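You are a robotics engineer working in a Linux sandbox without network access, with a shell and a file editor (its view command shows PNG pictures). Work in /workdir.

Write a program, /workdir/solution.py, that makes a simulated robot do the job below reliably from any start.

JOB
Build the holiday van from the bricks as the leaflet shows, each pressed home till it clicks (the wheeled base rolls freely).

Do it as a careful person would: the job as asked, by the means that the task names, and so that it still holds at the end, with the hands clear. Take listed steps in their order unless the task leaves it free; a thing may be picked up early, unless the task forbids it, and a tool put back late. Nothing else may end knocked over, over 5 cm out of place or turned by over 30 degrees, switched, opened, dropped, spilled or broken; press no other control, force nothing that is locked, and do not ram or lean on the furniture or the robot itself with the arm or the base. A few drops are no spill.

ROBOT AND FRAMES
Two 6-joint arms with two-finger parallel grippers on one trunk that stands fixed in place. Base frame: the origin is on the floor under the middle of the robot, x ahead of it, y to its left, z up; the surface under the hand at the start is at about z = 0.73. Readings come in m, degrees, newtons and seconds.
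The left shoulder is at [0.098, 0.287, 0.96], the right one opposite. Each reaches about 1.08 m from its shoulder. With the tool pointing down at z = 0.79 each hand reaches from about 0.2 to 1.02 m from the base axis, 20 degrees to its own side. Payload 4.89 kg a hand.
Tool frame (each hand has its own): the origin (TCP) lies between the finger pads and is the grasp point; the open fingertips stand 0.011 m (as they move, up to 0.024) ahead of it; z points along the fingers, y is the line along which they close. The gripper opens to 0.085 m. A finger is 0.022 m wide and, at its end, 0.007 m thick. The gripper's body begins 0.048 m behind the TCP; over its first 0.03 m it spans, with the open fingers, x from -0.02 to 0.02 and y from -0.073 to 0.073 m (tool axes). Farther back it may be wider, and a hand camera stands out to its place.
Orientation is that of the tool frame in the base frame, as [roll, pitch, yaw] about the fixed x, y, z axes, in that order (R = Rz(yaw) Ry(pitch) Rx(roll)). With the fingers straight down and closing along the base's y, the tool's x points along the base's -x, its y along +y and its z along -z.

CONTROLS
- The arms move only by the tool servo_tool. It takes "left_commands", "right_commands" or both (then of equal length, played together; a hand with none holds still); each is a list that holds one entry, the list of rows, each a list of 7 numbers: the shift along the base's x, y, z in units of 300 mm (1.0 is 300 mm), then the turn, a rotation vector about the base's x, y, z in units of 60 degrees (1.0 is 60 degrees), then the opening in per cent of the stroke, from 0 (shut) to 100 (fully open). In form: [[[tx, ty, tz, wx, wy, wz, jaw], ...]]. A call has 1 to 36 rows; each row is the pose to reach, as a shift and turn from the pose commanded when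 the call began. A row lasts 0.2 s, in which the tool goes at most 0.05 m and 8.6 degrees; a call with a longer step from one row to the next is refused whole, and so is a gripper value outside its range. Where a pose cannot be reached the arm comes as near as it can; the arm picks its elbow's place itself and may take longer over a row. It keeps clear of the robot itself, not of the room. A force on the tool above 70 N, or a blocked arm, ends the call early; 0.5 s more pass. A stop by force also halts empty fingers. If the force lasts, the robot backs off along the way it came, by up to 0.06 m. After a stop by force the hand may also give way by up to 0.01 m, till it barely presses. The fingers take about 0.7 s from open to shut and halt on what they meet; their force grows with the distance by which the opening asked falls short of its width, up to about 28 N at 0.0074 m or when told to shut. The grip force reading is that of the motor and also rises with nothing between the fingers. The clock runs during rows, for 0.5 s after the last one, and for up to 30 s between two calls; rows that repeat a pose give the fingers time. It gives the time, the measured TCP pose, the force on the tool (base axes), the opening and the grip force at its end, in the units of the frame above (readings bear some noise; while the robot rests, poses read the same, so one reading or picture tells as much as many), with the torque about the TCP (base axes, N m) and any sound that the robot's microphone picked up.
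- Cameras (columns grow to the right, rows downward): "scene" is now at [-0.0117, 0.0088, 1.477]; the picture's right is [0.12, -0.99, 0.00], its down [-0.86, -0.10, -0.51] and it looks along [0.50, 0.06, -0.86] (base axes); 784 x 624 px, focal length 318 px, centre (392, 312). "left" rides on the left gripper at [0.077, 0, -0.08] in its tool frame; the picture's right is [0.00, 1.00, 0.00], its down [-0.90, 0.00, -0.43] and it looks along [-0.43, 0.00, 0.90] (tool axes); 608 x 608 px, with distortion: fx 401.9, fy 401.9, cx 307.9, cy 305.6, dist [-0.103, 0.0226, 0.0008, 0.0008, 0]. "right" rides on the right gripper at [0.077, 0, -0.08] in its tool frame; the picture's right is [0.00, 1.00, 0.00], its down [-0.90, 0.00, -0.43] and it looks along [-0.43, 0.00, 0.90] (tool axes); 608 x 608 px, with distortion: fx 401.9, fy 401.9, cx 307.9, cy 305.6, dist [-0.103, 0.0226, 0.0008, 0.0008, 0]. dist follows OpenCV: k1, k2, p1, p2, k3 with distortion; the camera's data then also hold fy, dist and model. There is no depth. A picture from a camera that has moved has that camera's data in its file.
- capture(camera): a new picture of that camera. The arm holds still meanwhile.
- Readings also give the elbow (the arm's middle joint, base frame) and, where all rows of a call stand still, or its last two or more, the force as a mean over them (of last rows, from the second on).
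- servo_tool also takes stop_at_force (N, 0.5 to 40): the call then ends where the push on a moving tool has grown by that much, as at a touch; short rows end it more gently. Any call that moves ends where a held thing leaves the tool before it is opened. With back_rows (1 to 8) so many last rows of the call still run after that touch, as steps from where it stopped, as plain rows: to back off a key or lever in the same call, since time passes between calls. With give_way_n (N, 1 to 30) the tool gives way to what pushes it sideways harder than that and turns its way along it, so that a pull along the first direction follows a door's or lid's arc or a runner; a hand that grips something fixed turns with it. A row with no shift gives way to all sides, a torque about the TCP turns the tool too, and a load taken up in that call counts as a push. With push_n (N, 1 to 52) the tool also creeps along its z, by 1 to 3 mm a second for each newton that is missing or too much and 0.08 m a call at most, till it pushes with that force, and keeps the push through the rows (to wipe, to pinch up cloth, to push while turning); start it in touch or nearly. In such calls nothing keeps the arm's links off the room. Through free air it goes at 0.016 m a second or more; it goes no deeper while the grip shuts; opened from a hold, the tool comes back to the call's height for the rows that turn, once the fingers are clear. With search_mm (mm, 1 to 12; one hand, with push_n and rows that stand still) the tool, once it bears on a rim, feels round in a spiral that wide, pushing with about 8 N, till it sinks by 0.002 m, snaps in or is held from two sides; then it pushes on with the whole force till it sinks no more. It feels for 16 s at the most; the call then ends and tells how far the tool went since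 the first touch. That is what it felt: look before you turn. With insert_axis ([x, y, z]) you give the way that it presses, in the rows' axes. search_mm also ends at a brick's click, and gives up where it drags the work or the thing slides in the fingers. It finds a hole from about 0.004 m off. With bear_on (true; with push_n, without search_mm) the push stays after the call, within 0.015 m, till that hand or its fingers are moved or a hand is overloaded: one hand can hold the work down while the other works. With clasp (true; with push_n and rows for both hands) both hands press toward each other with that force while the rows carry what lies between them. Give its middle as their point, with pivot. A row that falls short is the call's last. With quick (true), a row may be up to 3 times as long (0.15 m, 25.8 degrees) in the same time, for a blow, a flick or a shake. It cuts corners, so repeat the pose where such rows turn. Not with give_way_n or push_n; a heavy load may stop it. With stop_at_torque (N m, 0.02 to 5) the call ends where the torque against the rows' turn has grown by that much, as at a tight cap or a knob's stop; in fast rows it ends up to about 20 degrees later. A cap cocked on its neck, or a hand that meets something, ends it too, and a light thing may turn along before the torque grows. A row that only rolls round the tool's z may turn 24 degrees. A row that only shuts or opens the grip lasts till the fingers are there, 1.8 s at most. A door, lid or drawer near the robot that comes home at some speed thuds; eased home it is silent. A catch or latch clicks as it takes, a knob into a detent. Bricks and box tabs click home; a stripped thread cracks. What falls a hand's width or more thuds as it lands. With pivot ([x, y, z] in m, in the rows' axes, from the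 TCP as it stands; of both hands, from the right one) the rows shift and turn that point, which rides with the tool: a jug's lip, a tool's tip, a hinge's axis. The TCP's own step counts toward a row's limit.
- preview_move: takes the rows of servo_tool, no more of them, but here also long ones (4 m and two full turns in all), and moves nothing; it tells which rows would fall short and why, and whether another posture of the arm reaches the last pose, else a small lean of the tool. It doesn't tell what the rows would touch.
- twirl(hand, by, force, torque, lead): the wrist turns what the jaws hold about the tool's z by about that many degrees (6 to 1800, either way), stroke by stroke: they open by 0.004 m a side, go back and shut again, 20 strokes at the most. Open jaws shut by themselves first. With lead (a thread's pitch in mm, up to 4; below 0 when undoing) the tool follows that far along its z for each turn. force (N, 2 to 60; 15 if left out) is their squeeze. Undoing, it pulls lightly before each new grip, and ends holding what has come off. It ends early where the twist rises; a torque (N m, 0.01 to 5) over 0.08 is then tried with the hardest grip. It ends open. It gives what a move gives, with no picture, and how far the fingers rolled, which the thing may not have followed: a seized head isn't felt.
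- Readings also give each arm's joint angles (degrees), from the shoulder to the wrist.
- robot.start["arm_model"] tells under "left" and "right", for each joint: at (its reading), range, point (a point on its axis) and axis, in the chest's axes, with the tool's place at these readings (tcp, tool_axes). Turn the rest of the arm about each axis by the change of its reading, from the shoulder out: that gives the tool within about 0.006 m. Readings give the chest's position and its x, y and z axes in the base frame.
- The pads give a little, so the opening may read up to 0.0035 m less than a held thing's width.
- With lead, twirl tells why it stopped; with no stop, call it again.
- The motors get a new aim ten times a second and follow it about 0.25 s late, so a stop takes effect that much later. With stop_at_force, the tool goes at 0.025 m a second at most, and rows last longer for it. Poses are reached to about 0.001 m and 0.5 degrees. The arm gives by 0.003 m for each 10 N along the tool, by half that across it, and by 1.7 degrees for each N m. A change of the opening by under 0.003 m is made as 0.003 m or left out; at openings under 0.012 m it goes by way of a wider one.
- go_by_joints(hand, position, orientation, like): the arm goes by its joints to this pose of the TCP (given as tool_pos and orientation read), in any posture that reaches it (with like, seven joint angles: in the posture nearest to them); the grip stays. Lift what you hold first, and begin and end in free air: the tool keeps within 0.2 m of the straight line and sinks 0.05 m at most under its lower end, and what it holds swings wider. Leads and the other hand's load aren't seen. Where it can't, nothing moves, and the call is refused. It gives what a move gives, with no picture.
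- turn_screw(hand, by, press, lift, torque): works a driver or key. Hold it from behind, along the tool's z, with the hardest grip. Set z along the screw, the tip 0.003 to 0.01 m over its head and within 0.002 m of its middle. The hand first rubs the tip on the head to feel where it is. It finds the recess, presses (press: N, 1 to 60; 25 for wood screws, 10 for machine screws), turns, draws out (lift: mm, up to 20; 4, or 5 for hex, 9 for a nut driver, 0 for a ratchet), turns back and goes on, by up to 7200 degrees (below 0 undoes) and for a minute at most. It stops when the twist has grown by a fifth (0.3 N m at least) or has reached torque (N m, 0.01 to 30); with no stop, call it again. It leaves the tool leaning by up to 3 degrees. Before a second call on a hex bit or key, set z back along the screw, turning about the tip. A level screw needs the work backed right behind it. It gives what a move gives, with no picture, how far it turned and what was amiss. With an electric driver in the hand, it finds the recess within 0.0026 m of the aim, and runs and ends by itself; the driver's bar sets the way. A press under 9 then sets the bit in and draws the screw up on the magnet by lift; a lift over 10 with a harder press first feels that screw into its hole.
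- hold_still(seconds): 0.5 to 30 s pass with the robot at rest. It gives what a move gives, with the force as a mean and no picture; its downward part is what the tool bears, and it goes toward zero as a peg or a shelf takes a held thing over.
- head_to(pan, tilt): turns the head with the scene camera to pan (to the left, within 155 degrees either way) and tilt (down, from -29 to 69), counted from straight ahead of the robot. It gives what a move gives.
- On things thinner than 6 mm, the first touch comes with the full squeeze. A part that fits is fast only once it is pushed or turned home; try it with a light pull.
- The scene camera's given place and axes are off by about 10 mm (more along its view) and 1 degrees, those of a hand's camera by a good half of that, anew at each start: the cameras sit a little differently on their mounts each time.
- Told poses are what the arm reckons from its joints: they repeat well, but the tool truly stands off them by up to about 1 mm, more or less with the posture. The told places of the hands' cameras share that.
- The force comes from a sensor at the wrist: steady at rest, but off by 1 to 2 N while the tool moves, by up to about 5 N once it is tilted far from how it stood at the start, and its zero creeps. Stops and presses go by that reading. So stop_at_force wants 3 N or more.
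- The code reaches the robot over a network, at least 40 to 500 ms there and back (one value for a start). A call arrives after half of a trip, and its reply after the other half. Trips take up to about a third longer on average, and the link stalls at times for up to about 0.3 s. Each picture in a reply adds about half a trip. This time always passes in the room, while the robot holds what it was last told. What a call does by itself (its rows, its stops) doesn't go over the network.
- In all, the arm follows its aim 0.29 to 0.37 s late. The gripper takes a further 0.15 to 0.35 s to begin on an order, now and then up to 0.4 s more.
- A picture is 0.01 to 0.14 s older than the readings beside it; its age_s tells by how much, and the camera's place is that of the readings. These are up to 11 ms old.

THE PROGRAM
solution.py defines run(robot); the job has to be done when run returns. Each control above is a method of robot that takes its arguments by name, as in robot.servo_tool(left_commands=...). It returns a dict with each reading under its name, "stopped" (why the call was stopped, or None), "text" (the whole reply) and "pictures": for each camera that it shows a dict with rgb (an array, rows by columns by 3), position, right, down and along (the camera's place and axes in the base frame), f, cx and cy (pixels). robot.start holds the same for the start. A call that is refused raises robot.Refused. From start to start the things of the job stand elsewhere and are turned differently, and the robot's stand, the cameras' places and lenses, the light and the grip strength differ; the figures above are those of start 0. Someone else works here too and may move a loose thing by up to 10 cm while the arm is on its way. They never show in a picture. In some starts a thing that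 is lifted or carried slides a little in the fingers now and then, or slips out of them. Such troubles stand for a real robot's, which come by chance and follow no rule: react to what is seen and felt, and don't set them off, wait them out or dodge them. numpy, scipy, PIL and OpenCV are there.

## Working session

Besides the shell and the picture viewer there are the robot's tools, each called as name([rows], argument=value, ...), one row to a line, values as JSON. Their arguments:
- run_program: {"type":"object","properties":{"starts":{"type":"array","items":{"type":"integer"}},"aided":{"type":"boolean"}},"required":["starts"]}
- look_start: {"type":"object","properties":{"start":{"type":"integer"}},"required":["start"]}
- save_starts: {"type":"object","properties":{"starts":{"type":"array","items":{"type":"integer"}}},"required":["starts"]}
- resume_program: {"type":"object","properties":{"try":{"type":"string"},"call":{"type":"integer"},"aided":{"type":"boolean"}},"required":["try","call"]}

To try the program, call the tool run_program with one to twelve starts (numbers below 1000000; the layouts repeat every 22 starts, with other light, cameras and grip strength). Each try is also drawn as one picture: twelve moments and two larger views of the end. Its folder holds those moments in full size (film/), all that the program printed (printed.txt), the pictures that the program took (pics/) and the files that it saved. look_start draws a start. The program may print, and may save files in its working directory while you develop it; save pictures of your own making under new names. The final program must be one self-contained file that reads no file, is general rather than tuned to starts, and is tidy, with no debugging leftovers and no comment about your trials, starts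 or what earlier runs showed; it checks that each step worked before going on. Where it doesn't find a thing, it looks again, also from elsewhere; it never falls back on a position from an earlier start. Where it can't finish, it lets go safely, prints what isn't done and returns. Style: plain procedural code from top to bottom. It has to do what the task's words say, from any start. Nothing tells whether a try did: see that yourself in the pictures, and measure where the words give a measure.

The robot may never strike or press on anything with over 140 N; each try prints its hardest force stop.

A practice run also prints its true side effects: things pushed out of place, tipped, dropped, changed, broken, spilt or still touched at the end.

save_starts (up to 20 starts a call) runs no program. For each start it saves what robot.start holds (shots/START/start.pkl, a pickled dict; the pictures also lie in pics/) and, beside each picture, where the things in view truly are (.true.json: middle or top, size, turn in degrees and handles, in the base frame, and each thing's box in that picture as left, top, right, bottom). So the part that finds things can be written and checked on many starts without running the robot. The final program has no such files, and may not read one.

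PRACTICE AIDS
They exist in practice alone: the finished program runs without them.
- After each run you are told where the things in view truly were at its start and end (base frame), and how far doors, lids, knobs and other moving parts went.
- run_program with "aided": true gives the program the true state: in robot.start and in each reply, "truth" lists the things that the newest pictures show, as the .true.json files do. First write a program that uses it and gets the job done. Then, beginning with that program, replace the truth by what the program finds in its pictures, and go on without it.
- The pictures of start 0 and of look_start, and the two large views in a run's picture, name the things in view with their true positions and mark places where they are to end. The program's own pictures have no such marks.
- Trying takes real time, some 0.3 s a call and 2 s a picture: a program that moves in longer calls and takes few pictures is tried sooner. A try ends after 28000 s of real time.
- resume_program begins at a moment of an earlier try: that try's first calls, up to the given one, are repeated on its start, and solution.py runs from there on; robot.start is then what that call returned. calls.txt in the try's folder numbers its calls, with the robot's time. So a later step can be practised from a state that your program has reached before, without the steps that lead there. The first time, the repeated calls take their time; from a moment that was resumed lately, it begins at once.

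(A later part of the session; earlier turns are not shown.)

View /workdir/pics/a.png

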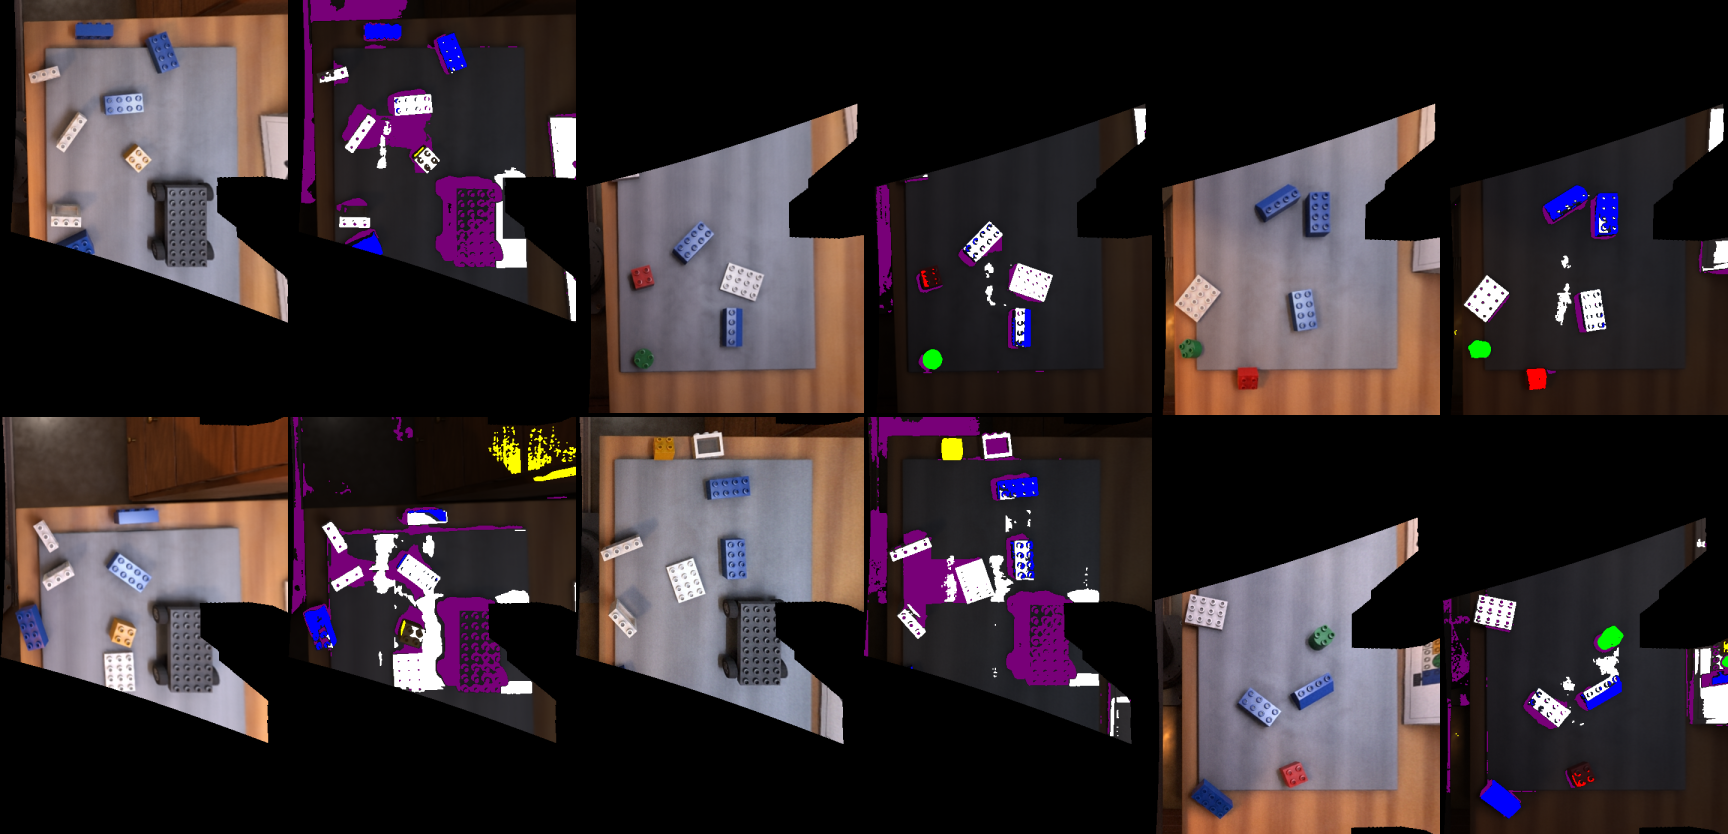

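```bash
cd /workdir; ls; wc -l src/*; cat src/a_geom.py
```

```text
__pycache__
devlib.py
mont.py
pics
runs
shots
solution.py
src
start0
t1.py
t2.py
t3.py
t4.py
t5.py
vis.py
  271 src/a_geom.py
  155 src/b_vision.py
  236 src/c_detect.py
  662 total
"""Builds the holiday van of the leaflet from loose bricks, with two arms.

The bricks are found by fitting their edge models to the pictures of the hand
cameras. Each is set upright if need be, taken, lined up with the van in one
picture that shows both, and pressed home till it clicks.
"""
import itertools

import cv2
import numpy as np
from scipy.optimize import least_squares
from scipy.spatial.transform import Rotation

MM = 0.001
UP = np.array([0.0, 0.0, 1.0])
HANDS = ("left", "right")

TABLE_Z = 0.730
BOARD_Z = 0.742
BOARD_HALF = np.array([0.17, 0.40])

PITCH = 16 * MM
LAYER = 19.2 * MM
PLATE = 6.4 * MM
STUD = 4.25 * MM
DECK = 31.9 * MM
PLAY = 0.2 * MM

# Studs along x and y, body height and colour. A part's origin is the middle of
# its underside; on the van its x points ahead and the fingers close along its y.
KINDS = {
    "brick": (2, 4, LAYER, "blue"),
    "slope": (2, 4, LAYER, "blue"),
    "windscreen": (1, 4, 2 * LAYER, "white"),
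    "window": (3, 1, 2 * LAYER, "white"),
    "plate": (3, 4, PLATE, "white"),
    "red": (2, 2, LAYER, "red"),
    "yellow": (2, 2, LAYER, "yellow"),
    "green": (2, 2, LAYER, "green"),
    "base": (8, 4, DECK, "dark"),
}

# The leaflet: its step, the part, its middle in studs from the middle of the
# base (ahead, left) and its height over the deck.
LEAFLET = [
    (2, "brick", -1, 0, 0),
    (2, "brick", -3, 0, 0),
    (3, "brick", 1, 0, 0),
    (3, "slope", 3, 0, 0),
    (4, "windscreen", 1.5, 0, LAYER),
    (4, "brick", -3, 0, LAYER),
    (5, "window", -0.5, 1.5, LAYER),
    (5, "window", -0.5, -1.5, LAYER),
    (6, "brick", -3, 0, 2 * LAYER),
    (7, "plate", -2.5, 0, 3 * LAYER),
    (7, "plate", 0.5, 0, 3 * LAYER),
    (8, "yellow", -1, 0, 3 * LAYER + PLATE),
    (8, "red", -3, 0, 3 * LAYER + PLATE),
    (8, "green", 1, 0, 3 * LAYER + PLATE),
]


# ---------------------------------------------------------------- poses

def frame(rotation=None, place=(0, 0, 0)):
    pose = np.eye(4)
    if rotation is not None:
        pose[:3, :3] = rotation
    pose[:3, 3] = place
    return pose


def turn(axis, degrees):
    axis = np.eye(3)["xyz".index(axis)] if isinstance(axis, str) else unit(axis)
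    return cv2.Rodrigues(axis * np.radians(degrees))[0]


def unit(vector):
    vector = np.asarray(vector, float)
    return vector / np.maximum(np.linalg.norm(vector, axis=-1, keepdims=True), 1e-12)


def carry(pose, points):
    return np.asarray(points) @ pose[:3, :3].T + pose[:3, 3]


def inverse(pose):
    return frame(pose[:3, :3].T, -pose[:3, :3].T @ pose[:3, 3])


def shifted(pose, by):
    return frame(pose[:3, :3], pose[:3, 3] + by)


def rotvec(rotation):
    return Rotation.from_matrix(rotation).as_rotvec()


def nudged(pose, step, centre):
    """The pose after a shift step[:3] and a turn step[3:] about the centre."""
    spin = cv2.Rodrigues(np.asarray(step[3:], float))[0]
    return frame(spin @ pose[:3, :3], centre + spin @ (pose[:3, 3] - centre) + step[:3])


def angle(a, b):
    return np.degrees(np.arccos(np.clip(unit(a) @ unit(b), -1, 1)))


def heading(pose):
    return np.degrees(np.arctan2(pose[1, 0], pose[0, 0]))


def least_turn(a, b):
    """The smallest rotation that takes the direction a to b."""
    return turn(np.cross(a, b), angle(a, b))


DOWN = np.diag([-1.0, 1.0, -1.0])


# ---------------------------------------------------------------- part models

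# An edge sample: place, direction, the two faces' normals, type, weighted length.
CONVEX, CONCAVE, SMOOTH = 0, 1, 2


def line_edge(a, b, normal1, normal2, sort=CONVEX, trust=1.0):
    a, b = np.array(a, float), np.array(b, float)
    length = np.linalg.norm(b - a)
    count = max(2, round(length / (1.5 * MM)))
    places = a + np.outer((np.arange(count) + 0.5) / count, b - a)
    rest = np.r_[unit(b - a), normal1, normal2, sort, trust * length / count]
    return np.c_[places, np.tile(rest, (count, 1))]


def ring_edge(centre, radius, facing, outward, sort=CONVEX, trust=1.0):
    count = max(12, round(2 * np.pi * radius / (1.8 * MM)))
    arc = np.arange(count) * 2 * np.pi / count
    out = np.c_[np.cos(arc), np.sin(arc), 0 * arc]
    rest = np.tile([sort, trust * 2 * np.pi * radius / count], (count, 1))
    return np.c_[centre + radius * out, np.cross(UP, out), np.tile(facing * UP, (count, 1)), outward * out, rest]


def moved_edges(edges, pose):
    turned = edges[:, :12].reshape(-1, 4, 3) @ pose[:3, :3].T
    turned[:, 0] += pose[:3, 3]
    return np.c_[turned.reshape(-1, 12), edges[:, 12:]]


def prism(outline, half, hollow=False):
    """Edges and bounding planes of an anticlockwise (x, z) outline drawn out along y."""
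    corners = np.insert(np.array(outline, float), 1, 0, axis=1)
    side = np.array([0.0, 1.0, 0.0])
    normals = unit(np.cross(side, np.roll(corners, -1, 0) - corners))
    faces = -normals if hollow else normals
    edges = []
    for i, corner in enumerate(corners):
        edges.append(line_edge(corner - half * side, corner + half * side, faces[i - 1], faces[i],
                               CONCAVE if hollow else CONVEX, 0.3 if hollow else 1.0))
        for end in (-side, side):
            edges.append(line_edge(corner + half * end, corners[(i + 1) % len(corners)] + half * end,
                                   faces[i], end, CONVEX, 0.7 if hollow else 1.0))
    planes = np.r_[np.c_[normals, (normals * corners).sum(1)], [[0, 1, 0, half], [0, -1, 0, half]]]
    return np.vstack(edges), np.resize(planes, (10, 4))


def rectangle(x0, x1, z0, z1):
    return [(x0, z0), (x1, z0), (x1, z1), (x0, z1)]


def block(low, high):
    """The bounding planes of a box."""
    return np.resize(np.c_[np.r_[np.eye(3), -np.eye(3)], np.r_[high, -np.array(low)]], (10, 4))


def post(x, y, z0, z1, radius):
    """The bounding planes of an eight-sided post inside an upright cylinder."""
    arc = np.arange(8) * np.pi / 4
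    sides = np.c_[np.cos(arc), np.sin(arc), 0 * arc, 0.92 * radius + x * np.cos(arc) + y * np.sin(arc)]
    return np.r_[sides, [[0, 0, 1, z1], [0, 0, -1, -z0]]]


def moved_solids(solids, pose):
    normals = solids[..., :3] @ pose[:3, :3].T
    return np.concatenate([normals, (solids[..., 3] + normals @ pose[:3, 3])[..., None]], -1)


def cylinder_edges(radius, z0, z1, trust=1.0):
    edges = [ring_edge(z0 * UP, radius, -1, 1, trust=trust), ring_edge(z1 * UP, radius, 1, 1, trust=trust)]
    for degrees in range(0, 360, 10):
        out, before, after = (turn("z", degrees + d)[:, 0] for d in (0, -5, 5))
        edges.append(line_edge(radius * out + z0 * UP, radius * out + z1 * UP, before, after, SMOOTH, trust))
    return np.vstack(edges)


def build_model(kind):
    nx, ny, height, _ = KINDS[kind]
    hx, hy = nx * PITCH / 2 - PLAY, ny * PITCH / 2 - PLAY
    if kind == "green":
        edges, solids = [cylinder_edges(hx, 0, height)], [post(0, 0, 0, height, hx)]
    elif kind in ("window", "windscreen"):
        wide, thin = max(hx, hy), min(hx, hy)
        x, z0, z1 = wide - 4.8 * MM, 6.4 * MM, height - 6.1 * MM
        bars = [block((a, -thin, c), (b, thin, d)) for a, b, c, d in
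                ((-wide, wide, 0, z0), (-wide, wide, z1, height), (-wide, -x, 0, height), (x, wide, 0, height))]
        rims = np.r_[prism(rectangle(-wide, wide, 0, height), thin)[0], prism(rectangle(-x, x, z0, z1), thin, True)[0]]
        facing = frame(turn("z", 90 if hy > hx else 0))
        edges, solids = [moved_edges(rims, facing)], list(moved_solids(np.array(bars), facing))
    else:
        outline = rectangle(-hx, hx, height - 9.8 * MM if kind == "base" else 0, height)
        if kind == "slope":
            outline = [(-hx, 0), (hx, 0), (hx, 6.8 * MM), (-PLAY, height), (-hx, height)]
        body = prism(outline, hy)
        edges, solids = [body[0]], [body[1]]
    if kind == "base":
        for x, y in itertools.product((-49 * MM, 49 * MM), (-39.5 * MM, 39.5 * MM)):
            hub = frame(turn("x", 90), (x, y, 14 * MM))
            edges.append(moved_edges(cylinder_edges(14 * MM, -5.5 * MM, 5.5 * MM, 0.3), hub))
            solids.append(moved_solids(post(0, 0, -5.5 * MM, 5.5 * MM, 14 * MM), hub))
    bodies = len(solids)
    for i, j in itertools.product(range(1 if kind == "slope" else nx), range(ny)):
        foot = np.array([(i - (nx - 1) / 2) * PITCH, (j - (ny - 1) / 2) * PITCH, height])
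        edges += [ring_edge(foot + STUD * UP, 2.9 * MM, 1, -1, trust=0.7),
                  ring_edge(foot + STUD * UP, 4.55 * MM, 1, 1, trust=0.35),
                  ring_edge(foot, 4.7 * MM, 1, 1, CONCAVE, 0.35)]
        solids.append(post(foot[0], foot[1], height, height + 0.9 * STUD, 4.7 * MM))
    low, high = np.array([-hx, -hy, 0]), np.array([hx, hy, height + STUD])
    if kind == "base":
        low[1], high[1] = -45 * MM, 45 * MM
    return {"edges": np.vstack(edges), "solids": np.array(solids), "bodies": bodies, "low": low, "high": high,
            "middle": np.array([0, 0, high[2] / 2]), "corners": np.array(list(itertools.product(*zip(low, high))))}


MODELS = {kind: build_model(kind) for kind in KINDS}


def hidden(points, eye, solids):
    """Which of the points have one of the convex solids between them and the eye."""
    start = (solids[..., 3, None] - 0.1 * MM - solids[..., :3] @ points.T).astype(np.float32)
    rate = (solids[..., :3] @ (eye - points).T).astype(np.float32)
    rate[np.abs(rate) < 1e-9] = 1e-9
    cross = start / rate
    enter = np.where(rate < 0, cross, 0).max(1)
    leave = np.where(rate > 0, cross, 1).min(1)
    return (np.maximum(enter, 0) < np.minimum(leave, 1)).any(0)


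def facing_edges(edges, eye):
    ray = eye - edges[:, :3]
    front1, front2 = (edges[:, 6:9] * ray).sum(1) > 0, (edges[:, 9:12] * ray).sum(1) > 0
    return np.choose(edges[:, 12].astype(int), [front1 | front2, front1 & front2, front1 ^ front2])


def tip_reach(opening):
    """How far the fingertips stand ahead of the TCP at this opening."""
    return np.interp(opening, np.array([0, 16, 32, 47, 64, 75, 85.3]) * MM,
                     np.array([24, 24.4, 23.5, 21.4, 18, 14.7, 10.9]) * MM)


def gripper_boxes(opening):
    """The gripper as boxes (low, high) in the tool frame, the two pads first."""
    half, tip = opening / 2 / MM, tip_reach(opening) / MM
    boxes = []
    for wide, y0, y1, z0, z1 in ((11, half, half + 7.5, tip - 38, tip),
                                 (7.5, half + 7.5, half + 13.5, tip - 38, tip - 6),
                                 (19.5, half, half + 16, tip - 56, tip - 37),
                                 (15, half, half + 33, tip - 62, tip - 43),
                                 (19.5, 0.6 * half, 74, -92, tip - 56)):
        boxes += [((-wide, y0, z0), (wide, y1, z1)), ((-wide, -y1, z0), (wide, -y0, z1))]
    boxes += [((-20, -42, -100), (20, 42, -48)), ((-56, -38, -240), (38, 38, -82)), ((65, -15, -117), (101, 15, -82))]
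    return np.array(boxes, float) * MM
```

```bash
cd /workdir; cat src/b_vision.py; cat src/c_detect.py
```

```text
# ---------------------------------------------------------------- pictures

def make_view(picture, tool=None, opening=None, fix=None):
    """A picture with its camera's pose, its gradients and what the own fingers hide."""
    axes = Rotation.from_matrix(np.array([picture["right"], picture["down"], picture["along"]]).T).as_matrix()
    told = frame(axes, picture["position"])
    rgb = np.asarray(picture["rgb"])[..., :3].astype(np.float32)
    soft = cv2.GaussianBlur(rgb, (0, 0), 0.6)
    view = {"rgb": rgb, "told": told, "camera": told if fix is None else told @ fix, "tool": tool, "opening": opening,
            "focal": np.array([picture["f"], picture.get("fy", picture["f"])]),
            "centre": np.array([picture["cx"], picture["cy"]]), "dist": picture.get("dist", np.zeros(5)),
            "dx": cv2.Scharr(soft, -1, 1, 0) / 32, "dy": cv2.Scharr(soft, -1, 0, 1) / 32,
            "light": cv2.GaussianBlur(rgb.mean(2), (0, 0), 2) + 30, "fingers": np.zeros((0, 10, 4))}
    if tool is not None:
        view["fingers"] = moved_solids(np.array([block(*box) for box in gripper_boxes(opening)[:11]]), tool)
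    return view


def project(view, points):
    local = (points - view["camera"][:3, 3]) @ view["camera"][:3, :3]
    depth = np.maximum(local[..., 2], 0.005)
    x, y = local[..., 0] / depth, local[..., 1] / depth
    k1, k2, p1, p2, k3 = view["dist"]
    r2 = np.minimum(x * x + y * y, 2.0)
    scale = 1 + r2 * (k1 + r2 * (k2 + r2 * k3))
    bent = np.stack([x * scale + 2 * p1 * x * y + p2 * (r2 + 2 * x * x),
                     y * scale + p1 * (r2 + 2 * y * y) + 2 * p2 * x * y], -1)
    return bent * view["focal"] + view["centre"]


def in_picture(view, pixels, margin=3):
    size = np.array(view["rgb"].shape[1::-1])
    return ((pixels > margin) & (pixels < size - 1 - margin)).all(-1)


def sample(image, pixels, how=cv2.INTER_LINEAR):
    return cv2.remap(image, pixels.astype(np.float32), None, how, borderMode=cv2.BORDER_REPLICATE)


def visible_edges(view, model, pose, blockers=()):
    """The model's edge samples that this view should show, and their share of all that face it."""
    eye = view["camera"][:3, 3]
    local_eye = carry(inverse(pose), eye)
    edges = model["edges"][facing_edges(model["edges"], local_eye)]
    edges = edges[~hidden(edges[:, :3], local_eye, model["solids"])]
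    points = carry(pose, edges[:, :3])
    keep = in_picture(view, project(view, points))
    others = np.concatenate([view["fingers"], *blockers])
    if len(others):
        keep &= ~hidden(points, eye, others)
    return edges[keep], keep.mean()


def match_edges(view, edges, pose, reach):
    """Seeks each edge sample along its normal in the picture.

    Gives the samples' places, the pixels that they move per metre, the offsets
    found, the edges' strengths (0 to 1) and their weights.
    """
    points = carry(pose, edges[:, :3])
    pixels = project(view, points)
    slope = np.stack([project(view, points + 1e-5 * axis) - pixels for axis in np.eye(3)], -1) / 1e-5
    along = np.einsum("nij,nj->ni", slope, edges[:, 3:6] @ pose[:3, :3].T)
    weight = edges[:, 13] * np.linalg.norm(along, axis=1)
    normal = unit(along[:, ::-1] * [1, -1])
    steps = np.arange(-reach - 0.5, reach + 0.75, 0.5)
    line = pixels[:, None] + steps[:, None] * normal[:, None]
    dx, dy = sample(view["dx"], line, cv2.INTER_CUBIC), sample(view["dy"], line, cv2.INTER_CUBIC)
    nx, ny = normal[:, 0, None, None], normal[:, 1, None, None]
    across = np.linalg.norm(dx * nx + dy * ny, axis=2)
    slant = np.linalg.norm(dy * nx - dx * ny, axis=2)
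    contrast = np.maximum(across - slant, 0)[:, 1:-1] / sample(view["light"], pixels[:, None])
    peak = (across[:, 1:-1] >= across[:, :-2]) & (across[:, 1:-1] > across[:, 2:])
    strength = peak * contrast ** 2 / (contrast ** 2 + 0.03 ** 2)
    best = (strength * contrast ** 0.25 * np.exp(-0.7 * (steps[1:-1] / reach) ** 2)).argmax(1)
    rows = np.arange(len(best))
    before, top, after = (across[rows, best + i] for i in range(3))
    offset = steps[best + 1] + 0.25 * np.clip((after - before) / np.maximum(2 * top - before - after, 1e-6), -1, 1)
    return points, np.einsum("ni,nij->nj", normal, slope), offset, strength[rows, best], weight


def fit(views, model, pose, reaches=(4, 3, 3, 2, 2, 1.5, 1.5), blockers=(), level=False):
    """Fits the model's edges to the views, upright if level.

    Gives the pose, the share of its edges that are there (support), the length
    of edge that it explains (gain) and how much of it is in view (shown).
    """
    damping = np.diag([2e4, 2e4, 2e4] + [1e12 if level else 30] * 2 + [30])
    failed = {"pose": pose, "support": 0.0, "gain": 0.0, "shown": 0.0}
    for index, reach in enumerate(reaches):
        if index % 4 == 0:
            seen = [(view, *visible_edges(view, model, pose, blockers)) for view in views]
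            seen = [entry for entry in seen if len(entry[1]) > 20]
            if not seen:
                return failed
        found = [match_edges(view, edges, pose, reach) for view, edges, _ in seen]
        points, slope, offset, strength, weight = (np.concatenate(column) for column in zip(*found))
        centre = points.mean(0)
        rows = np.c_[slope, np.cross(points - centre, slope)]
        step = np.zeros(6)
        for _ in range(4):
            trust = weight * strength / (1 + ((offset - rows @ step) / (0.3 * reach)) ** 2) ** 2
            step = np.linalg.solve(rows.T @ (rows * trust[:, None]) + damping, rows.T @ (trust * offset))
        pose = nudged(pose, step, centre)
    agrees = strength * np.exp(-0.5 * ((offset - rows @ step) / 0.6) ** 2)
    length = weight / np.linalg.norm(slope, axis=1) / MM
    return {"pose": pose, "support": float(agrees @ weight / weight.sum()),
            "gain": float((agrees - 0.3) @ length) / len(seen), "shown": max(share for *_, share in seen)}


def slide_fit(view, model, pose, radius, depths=(0,), blockers=(), level=False):
    """Slides the model over the picture by up to radius (m), then fits it at the best few places."""
    edges, _ = visible_edges(view, model, pose, blockers)
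    if len(edges) < 20:
        return fit([view], model, pose, blockers=blockers)
    edges = edges[::1 + len(edges) // 400]
    points = carry(pose, edges[:, :3])
    ray = unit(points.mean(0) - view["camera"][:3, 3])
    first = unit(np.cross(ray, view["camera"][:3, 1]))
    ticks = np.arange(-radius, radius + 1e-9, 0.6 * MM)
    plane = (ticks[:, None, None] * first + ticks[None, :, None] * np.cross(ray, first)).reshape(-1, 3)
    pixels = project(view, points)
    normal = unit((project(view, points + 1e-5 * edges[:, 3:6] @ pose[:3, :3].T) - pixels)[:, ::-1] * [1, -1])
    peaks = []
    for depth in depths:
        shifts = plane + depth * ray
        tried = project(view, points + shifts[:, None])
        across = sample(view["dx"], tried) * normal[:, 0, None] + sample(view["dy"], tried) * normal[:, 1, None]
        contrast = np.linalg.norm(across, axis=2) / sample(view["light"], tried)
        score = ((contrast / (contrast + 0.05)) @ edges[:, 13]).reshape(len(ticks), -1).astype(np.float32)
        peaks += [(score.flat[i], shifts[i]) for i in np.flatnonzero(score >= cv2.dilate(score, np.ones((5, 5))))]
    peaks.sort(key=lambda peak: -peak[0])
    fits = [fit([view], model, shifted(pose, shift), blockers=blockers, level=level)
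            for score, shift in peaks[:3] if score >= 0.85 * peaks[0][0]]
    return max(fits, key=lambda result: result["support"])


def locate(view, model, pose, radius, depth=0.0, blockers=(), level=False):
    """Finds the model near a guess that may be off by radius across the view and by depth along it."""
    depths = np.linspace(-depth, depth, 1 + 2 * int(np.ceil(depth / (3 * MM))))
    best = slide_fit(view, model, pose, radius, depths, blockers, level)
    outline = dict(model, edges=model["edges"][model["edges"][:, 13] > 1.3 * MM])
    for _ in range(3):
        if best["support"] > 0.8:
            break
        rough = fit([view], outline, best["pose"], (7, 6, 5, 4), blockers, level)["pose"]
        again = max(fit([view], model, rough, blockers=blockers, level=level),
                    slide_fit(view, model, best["pose"], 2.4 * MM, (-3 * MM, 0, 3 * MM), blockers, level),
                    key=lambda result: result["support"])
        if again["support"] < best["support"] + 0.01:
            break
        best = again
    return best


# ---------------------------------------------------------------- finding the board and the parts

def find_board(view):
    """The pose of the grey board on the wooden table, and how well it stands out."""
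    cell = 5 * MM
    x, y = np.meshgrid(np.arange(-0.2, 1.5, cell), np.arange(-0.95, 0.95, cell))
    pixels = project(view, np.stack([x, y, 0 * x + BOARD_Z], -1))
    rgb = sample(view["rgb"], pixels) + 10
    warmth, light = np.log(rgb[..., 0] / rgb[..., 2]), rgb.mean(2)
    grey = np.clip((0.55 - warmth) / 0.3, 0, 1) * np.clip((light - 50) / 30, 0, 1) * in_picture(view, pixels)
    wood = np.clip((warmth - 0.35) / 0.3, 0, 1) * in_picture(view, pixels)
    u, v = np.meshgrid(*[np.arange(-100, 101) * cell] * 2)
    best = (-1, None)
    for yaw in np.arange(-90, 90, 1.5):
        c, s = np.cos(np.radians(yaw)), np.sin(np.radians(yaw))
        out = np.maximum(np.abs(c * u + s * v) - BOARD_HALF[0], np.abs(c * v - s * u) - BOARD_HALF[1])
        inner, rim, outer = ((mask / mask.sum()).astype(np.float32) for mask in
                             (out < 0, (out < 0) & (out > -0.025), (out > 0) & (out < 0.025)))
        score = (cv2.filter2D(grey.astype(np.float32), -1, inner + rim - outer, borderType=cv2.BORDER_CONSTANT) +
                 cv2.filter2D(wood.astype(np.float32), -1, outer - rim, borderType=cv2.BORDER_CONSTANT)) / 3
        at = score.argmax()
        if score.flat[at] > best[0]:
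            best = (float(score.flat[at]), frame(turn("z", yaw), (x.flat[at], y.flat[at], BOARD_Z)))
    return best[1], best[0]


def board_outside(board, points):
    """How far the points lie outside the board's outline (below 0 on the board)."""
    return (np.abs(carry(inverse(board), points)[..., :2]) - BOARD_HALF).max(-1)


def top_view(view, board, margin):
    """The view as a camera at the same place would see it straight down, one pixel to the millimetre."""
    eye = carry(inverse(board), view["camera"][:3, 3])
    height = eye[2] - 12 * MM
    half = BOARD_HALF + margin
    low, high = np.maximum(-half, eye[:2] - 1.5 * height), np.minimum(half, eye[:2] + 1.5 * height)
    x, y = np.meshgrid(np.arange(low[0], high[0], MM), np.arange(high[1], low[1], -MM))
    if min(x.shape) < 40:
        return None
    points = carry(board, np.stack([x, y, 0 * x + 12 * MM], -1))
    pixels = project(view, points)
    blur = max(0.3, 0.4 * view["focal"][0] * MM / height)
    free = np.ones(view["rgb"].shape[:2], np.uint8)
    if view["tool"] is not None:
        for box in gripper_boxes(view["opening"])[:11]:
            cv2.fillConvexPoly(free, hull(view, carry(view["tool"], list(itertools.product(*box.T)))), 0)
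    valid = in_picture(view, pixels) & (sample(cv2.erode(free, np.ones((25, 25))), pixels) > 0)
    top = make_view({"rgb": sample(cv2.GaussianBlur(view["rgb"], (0, 0), blur), pixels, cv2.INTER_CUBIC).clip(0, 255),
                     "position": view["camera"][:3, 3], "right": board[:3, 0], "down": -board[:3, 1], "along": -UP,
                     "f": height / MM, "cx": (eye[0] - low[0]) / MM, "cy": (high[1] - eye[1]) / MM})
    top.update(valid=valid, points=points, on_board=valid & (board_outside(board, points) < -0.01))
    return top


def hull(view, points):
    return cv2.convexHull(np.round(project(view, points)).clip(-5000, 5000).astype(np.int32))


def outline_mask(view, model, pose):
    mask = np.zeros(view["rgb"].shape[:2], np.uint8)
    return cv2.fillConvexPoly(mask, hull(view, carry(pose, model["edges"][::3, :3])), 1)


def disc(size):
    return cv2.getStructuringElement(cv2.MORPH_ELLIPSE, (size, size))


def colour_masks(top):
    """Which pixels show which of the parts' colours, judged against the grey of the board."""
    rgb = cv2.GaussianBlur(top["rgb"], (0, 0), 0.7) + 6
    grey = np.median(rgb[top["on_board"]], 0) if top["on_board"].sum() > 2000 else np.full(3, 120.0)
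    r, g, b = np.log(rgb / grey).astype(np.float32).transpose(2, 0, 1)
    square = np.ones((75, 75), np.uint8)
    bright = b - cv2.dilate(cv2.erode(np.where(top["valid"], b, 9), square), square)
    dim = cv2.erode(cv2.dilate(np.where(top["valid"], g, -9), np.ones((99, 99))), np.ones((99, 99))) - g
    masks = {"blue": (b - r > 0.6) & (b - g > 0.3),
             "red": (r - g > 1.15) & (r - b > 1.0) & (g - b < 0.5) & (r > -0.9),
             "yellow": (g - b > 0.95) & (r - g < 0.75) & (r - g > 0.1) & (r > -0.5),
             "green": (g - r > 0.25) & (g - b > 0.15),
             "white": (bright > 0.2) & (b > 0.05) & (np.abs(r - b) < 0.55),
             "dark": (dim > 0.4) & (np.abs(r - b) < 0.5)}
    return {colour: cv2.morphologyEx((mask & top["valid"]).astype(np.uint8), cv2.MORPH_OPEN, np.ones((2, 2)))
            for colour, mask in masks.items()}


def direction_maps(top):
    """For eight directions, how near each pixel lies to an edge that faces that way."""
    maps = []
    for arc in np.arange(8) * np.pi / 8:
        across = np.linalg.norm(top["dx"] * np.cos(arc) + top["dy"] * np.sin(arc), axis=2)
        slant = np.linalg.norm(top["dy"] * np.cos(arc) - top["dx"] * np.sin(arc), axis=2)
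        contrast = np.maximum(across - 1.5 * slant, 0) / top["light"]
        strength = (contrast ** 2 / (contrast ** 2 + 0.05 ** 2)).astype(np.float32)
        maps.append(cv2.GaussianBlur(cv2.dilate(strength, disc(3)), (0, 0), 1.0))
    maps = np.array(maps)
    maps = np.where(top["valid"], maps - 0.4 * maps.mean(0) - 0.15, 0)
    return np.pad(maps, ((0, 0), (120, 120), (120, 120))).astype(np.float32)


def resting_turns(kind, thorough):
    """The ways in which a part may lie: upright; if thorough also leaning, on a side or on its head."""
    nx, ny, _, _ = KINDS[kind]
    period = 360 if kind == "slope" else 90 if nx == ny else 180
    step = 3 if kind == "base" else 10 if thorough else 5
    upright = [turn("z", yaw) for yaw in np.arange(0, period, step)]
    if not thorough:
        return np.array(upright)
    leans = [turn(turn("z", way)[:, 0], lean) for lean, ways in ((18, 8), (32, 12)) for way in np.arange(ways) * 360 / ways]
    sides = [turn("y", -90), turn("x", 90), turn("x", 180)] + ([turn("y", 90), turn("y", 142), turn("x", -90)] if kind == "slope" else [])
    return np.array([lean @ one for lean in leans for one in upright] +
                    [turn("z", yaw) @ side for side in sides for yaw in range(0, 360, 8)])


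def template_poses(top, maps, kind, spots, thorough, count):
    """The likeliest poses of a part whose middle shows at one of the spots (pixels)."""
    model, turns = MODELS[kind], resting_turns(kind, thorough)
    eye = top["camera"][:3, 3]
    heights = BOARD_Z - ((model["corners"] - model["middle"]) @ turns[:, 2].T).min(0)
    heights -= 8 * MM * (turns[:, 2, 2] < 0.99)

    def on_ray(spot, z):
        ray = top["points"][spot[1], spot[0]] - eye
        return eye + np.multiply.outer((z - eye[2]) / ray[2], ray)

    anchor = spots[np.linalg.norm(spots - spots.mean(0), axis=1).argmin()]
    middles = on_ray(anchor, heights)
    edges = model["edges"][np.random.default_rng(0).permutation(len(model["edges"]))]
    samples = 300 if kind == "base" else 120
    index, weights = [], []
    for rotation, middle in zip(turns, middles):
        shown = edges[facing_edges(edges, (eye - middle) @ rotation + model["middle"])]
        part = shown[:samples]
        points = (part[:, :3] - model["middle"]) @ rotation.T + middle
        pixels = project(top, points)
        along = project(top, points + MM * part[:, 3:6] @ rotation.T) - pixels
        way = np.round(np.arctan2(along[:, 0], -along[:, 1]) / (np.pi / 8)).astype(int) % 8
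        offset = np.round(pixels - anchor).astype(int).clip(-119, 119)
        pad = (0, samples - len(part))
        index.append(np.pad((way * maps.shape[1] + offset[:, 1]) * maps.shape[2] + offset[:, 0], pad))
        weights.append(np.pad(part[:, 13] / MM * np.linalg.norm(along, axis=1) * len(shown) / len(part), pad))
    starts = (spots[:, 1] + 120) * maps.shape[2] + spots[:, 0] + 120
    scores = np.array([w.astype(np.float32) @ maps.take(i[:, None] + starts) for i, w in zip(index, weights)])
    poses = []
    for best in np.argsort(-scores.max(1)):
        middle = on_ray(spots[scores[best].argmax()], heights[best])
        pose = frame(turns[best], middle - turns[best] @ model["middle"])
        if all(pose_gap(kind, pose, other) > 8 * MM for other in poses):
            poses.append(pose)
        if len(poses) == count:
            break
    return poses


def symmetries(kind):
    nx, ny, _, _ = KINDS[kind]
    return [frame(turn("z", yaw)) for yaw in range(0, 360, 360 if kind == "slope" else 90 if nx == ny else 180)]


def pose_gap(kind, a, b):
    """How far the corners of a part move between two poses, at the least."""
    corners = MODELS[kind]["corners"]
    return min(np.linalg.norm(carry(a @ same, corners) - carry(b, corners), axis=1).max() for same in symmetries(kind))


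def middle_of(part):
    return carry(part["pose"], MODELS[part["kind"]]["middle"])


def lowest(kind, pose):
    return carry(pose, MODELS[kind]["edges"][:, :3])[:, 2].min()


def judge(view, top, masks, kind, pose, blockers):
    """Fits a guess and rates it by its edges, its colour and its height."""
    model, colour = MODELS[kind], KINDS[kind][3]
    result = locate(view, model, pose, 1.8 * MM, 6 * MM, blockers) if kind != "base" else \
        locate(view, model, pose, 3 * MM, 6 * MM, blockers, level=True)
    inside = (outline_mask(top, model, result["pose"]) > 0) & top["valid"]
    share = {name: (mask[inside] > 0).mean() if inside.any() else 0 for name, mask in masks.items()}
    foreign = sum(share[name] for name in ("blue", "red", "yellow", "green") if name != colour)
    coloured = share[colour] > (0.03 if kind == "base" else 0.12) and foreign < max(0.1, 0.5 * share[colour])
    resting = -15 * MM < lowest(kind, result["pose"]) - (TABLE_Z + BOARD_Z) / 2 < 25 * MM
    result.update(kind=kind, rating=result["gain"] if coloured and resting else -np.inf)
    return result


def detect(view, board, kinds, margin=0.07, known=(), near=None, radius=0.15):
    """The parts of the given kinds that the view shows, and the places of blobs that fit none.

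    known lists (model, pose) of what is already accounted for.
    """
    top = top_view(view, board, margin)
    if top is None:
        return [], []
    masks, maps = colour_masks(top), direction_maps(top)
    todo = np.ones_like(masks["blue"])
    if near is not None:
        todo &= np.linalg.norm((top["points"] - near)[..., :2], axis=2) < radius
    blockers = []
    for model, pose in known:
        todo &= 1 - cv2.dilate(outline_mask(top, model, pose), disc(7))
        blockers.append(moved_solids(model["solids"][:model["bodies"]], pose))
    parts, riddles = [], []
    for colour in ("blue", "red", "yellow", "green", "dark", "white"):
        choice = [kind for kind in kinds if KINDS[kind][3] == colour]
        left = masks[colour] & todo
        for _ in range(12 if choice else 0):
            joined = cv2.morphologyEx(left & todo, cv2.MORPH_CLOSE, disc(41 if colour == "dark" else 13))
            _, labels, stats, _ = cv2.connectedComponentsWithStats(joined)
            stats[0, 4] = 0
            if stats[:, 4].max() < (1500 if colour == "dark" else 150):
                break
            blob = (labels == stats[:, 4].argmax()).astype(np.uint8)
            area = cv2.dilate(blob, disc(41 if colour == "dark" else 15)) & todo
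            stride = 2 if area.sum() < 20000 else 3
            spots = np.argwhere(area[::stride, ::stride])[:, ::-1] * stride
            best = {"rating": -np.inf, "support": 0}
            for thorough in (False, True):
                if thorough and (best["support"] > 0.68 and best["shown"] > 0.95 or colour == "dark" or area.sum() > 20000):
                    break
                for kind in choice:
                    for pose in template_poses(top, maps, kind, spots, thorough, 4 if thorough else 2):
                        best = max(best, judge(view, top, masks, kind, pose, blockers), key=lambda r: r["rating"])
            if best["rating"] > 25 and best["support"] > 0.5:
                model = MODELS[best["kind"]]
                todo &= 1 - cv2.dilate(outline_mask(top, model, best["pose"]), disc(7))
                blockers.append(moved_solids(model["solids"][:model["bodies"]], best["pose"]))
                parts.append(best)
            else:
                left &= 1 - blob
                if colour != "dark":
                    riddles.append(top["points"][blob > 0].mean(0))
    return parts, riddles
```

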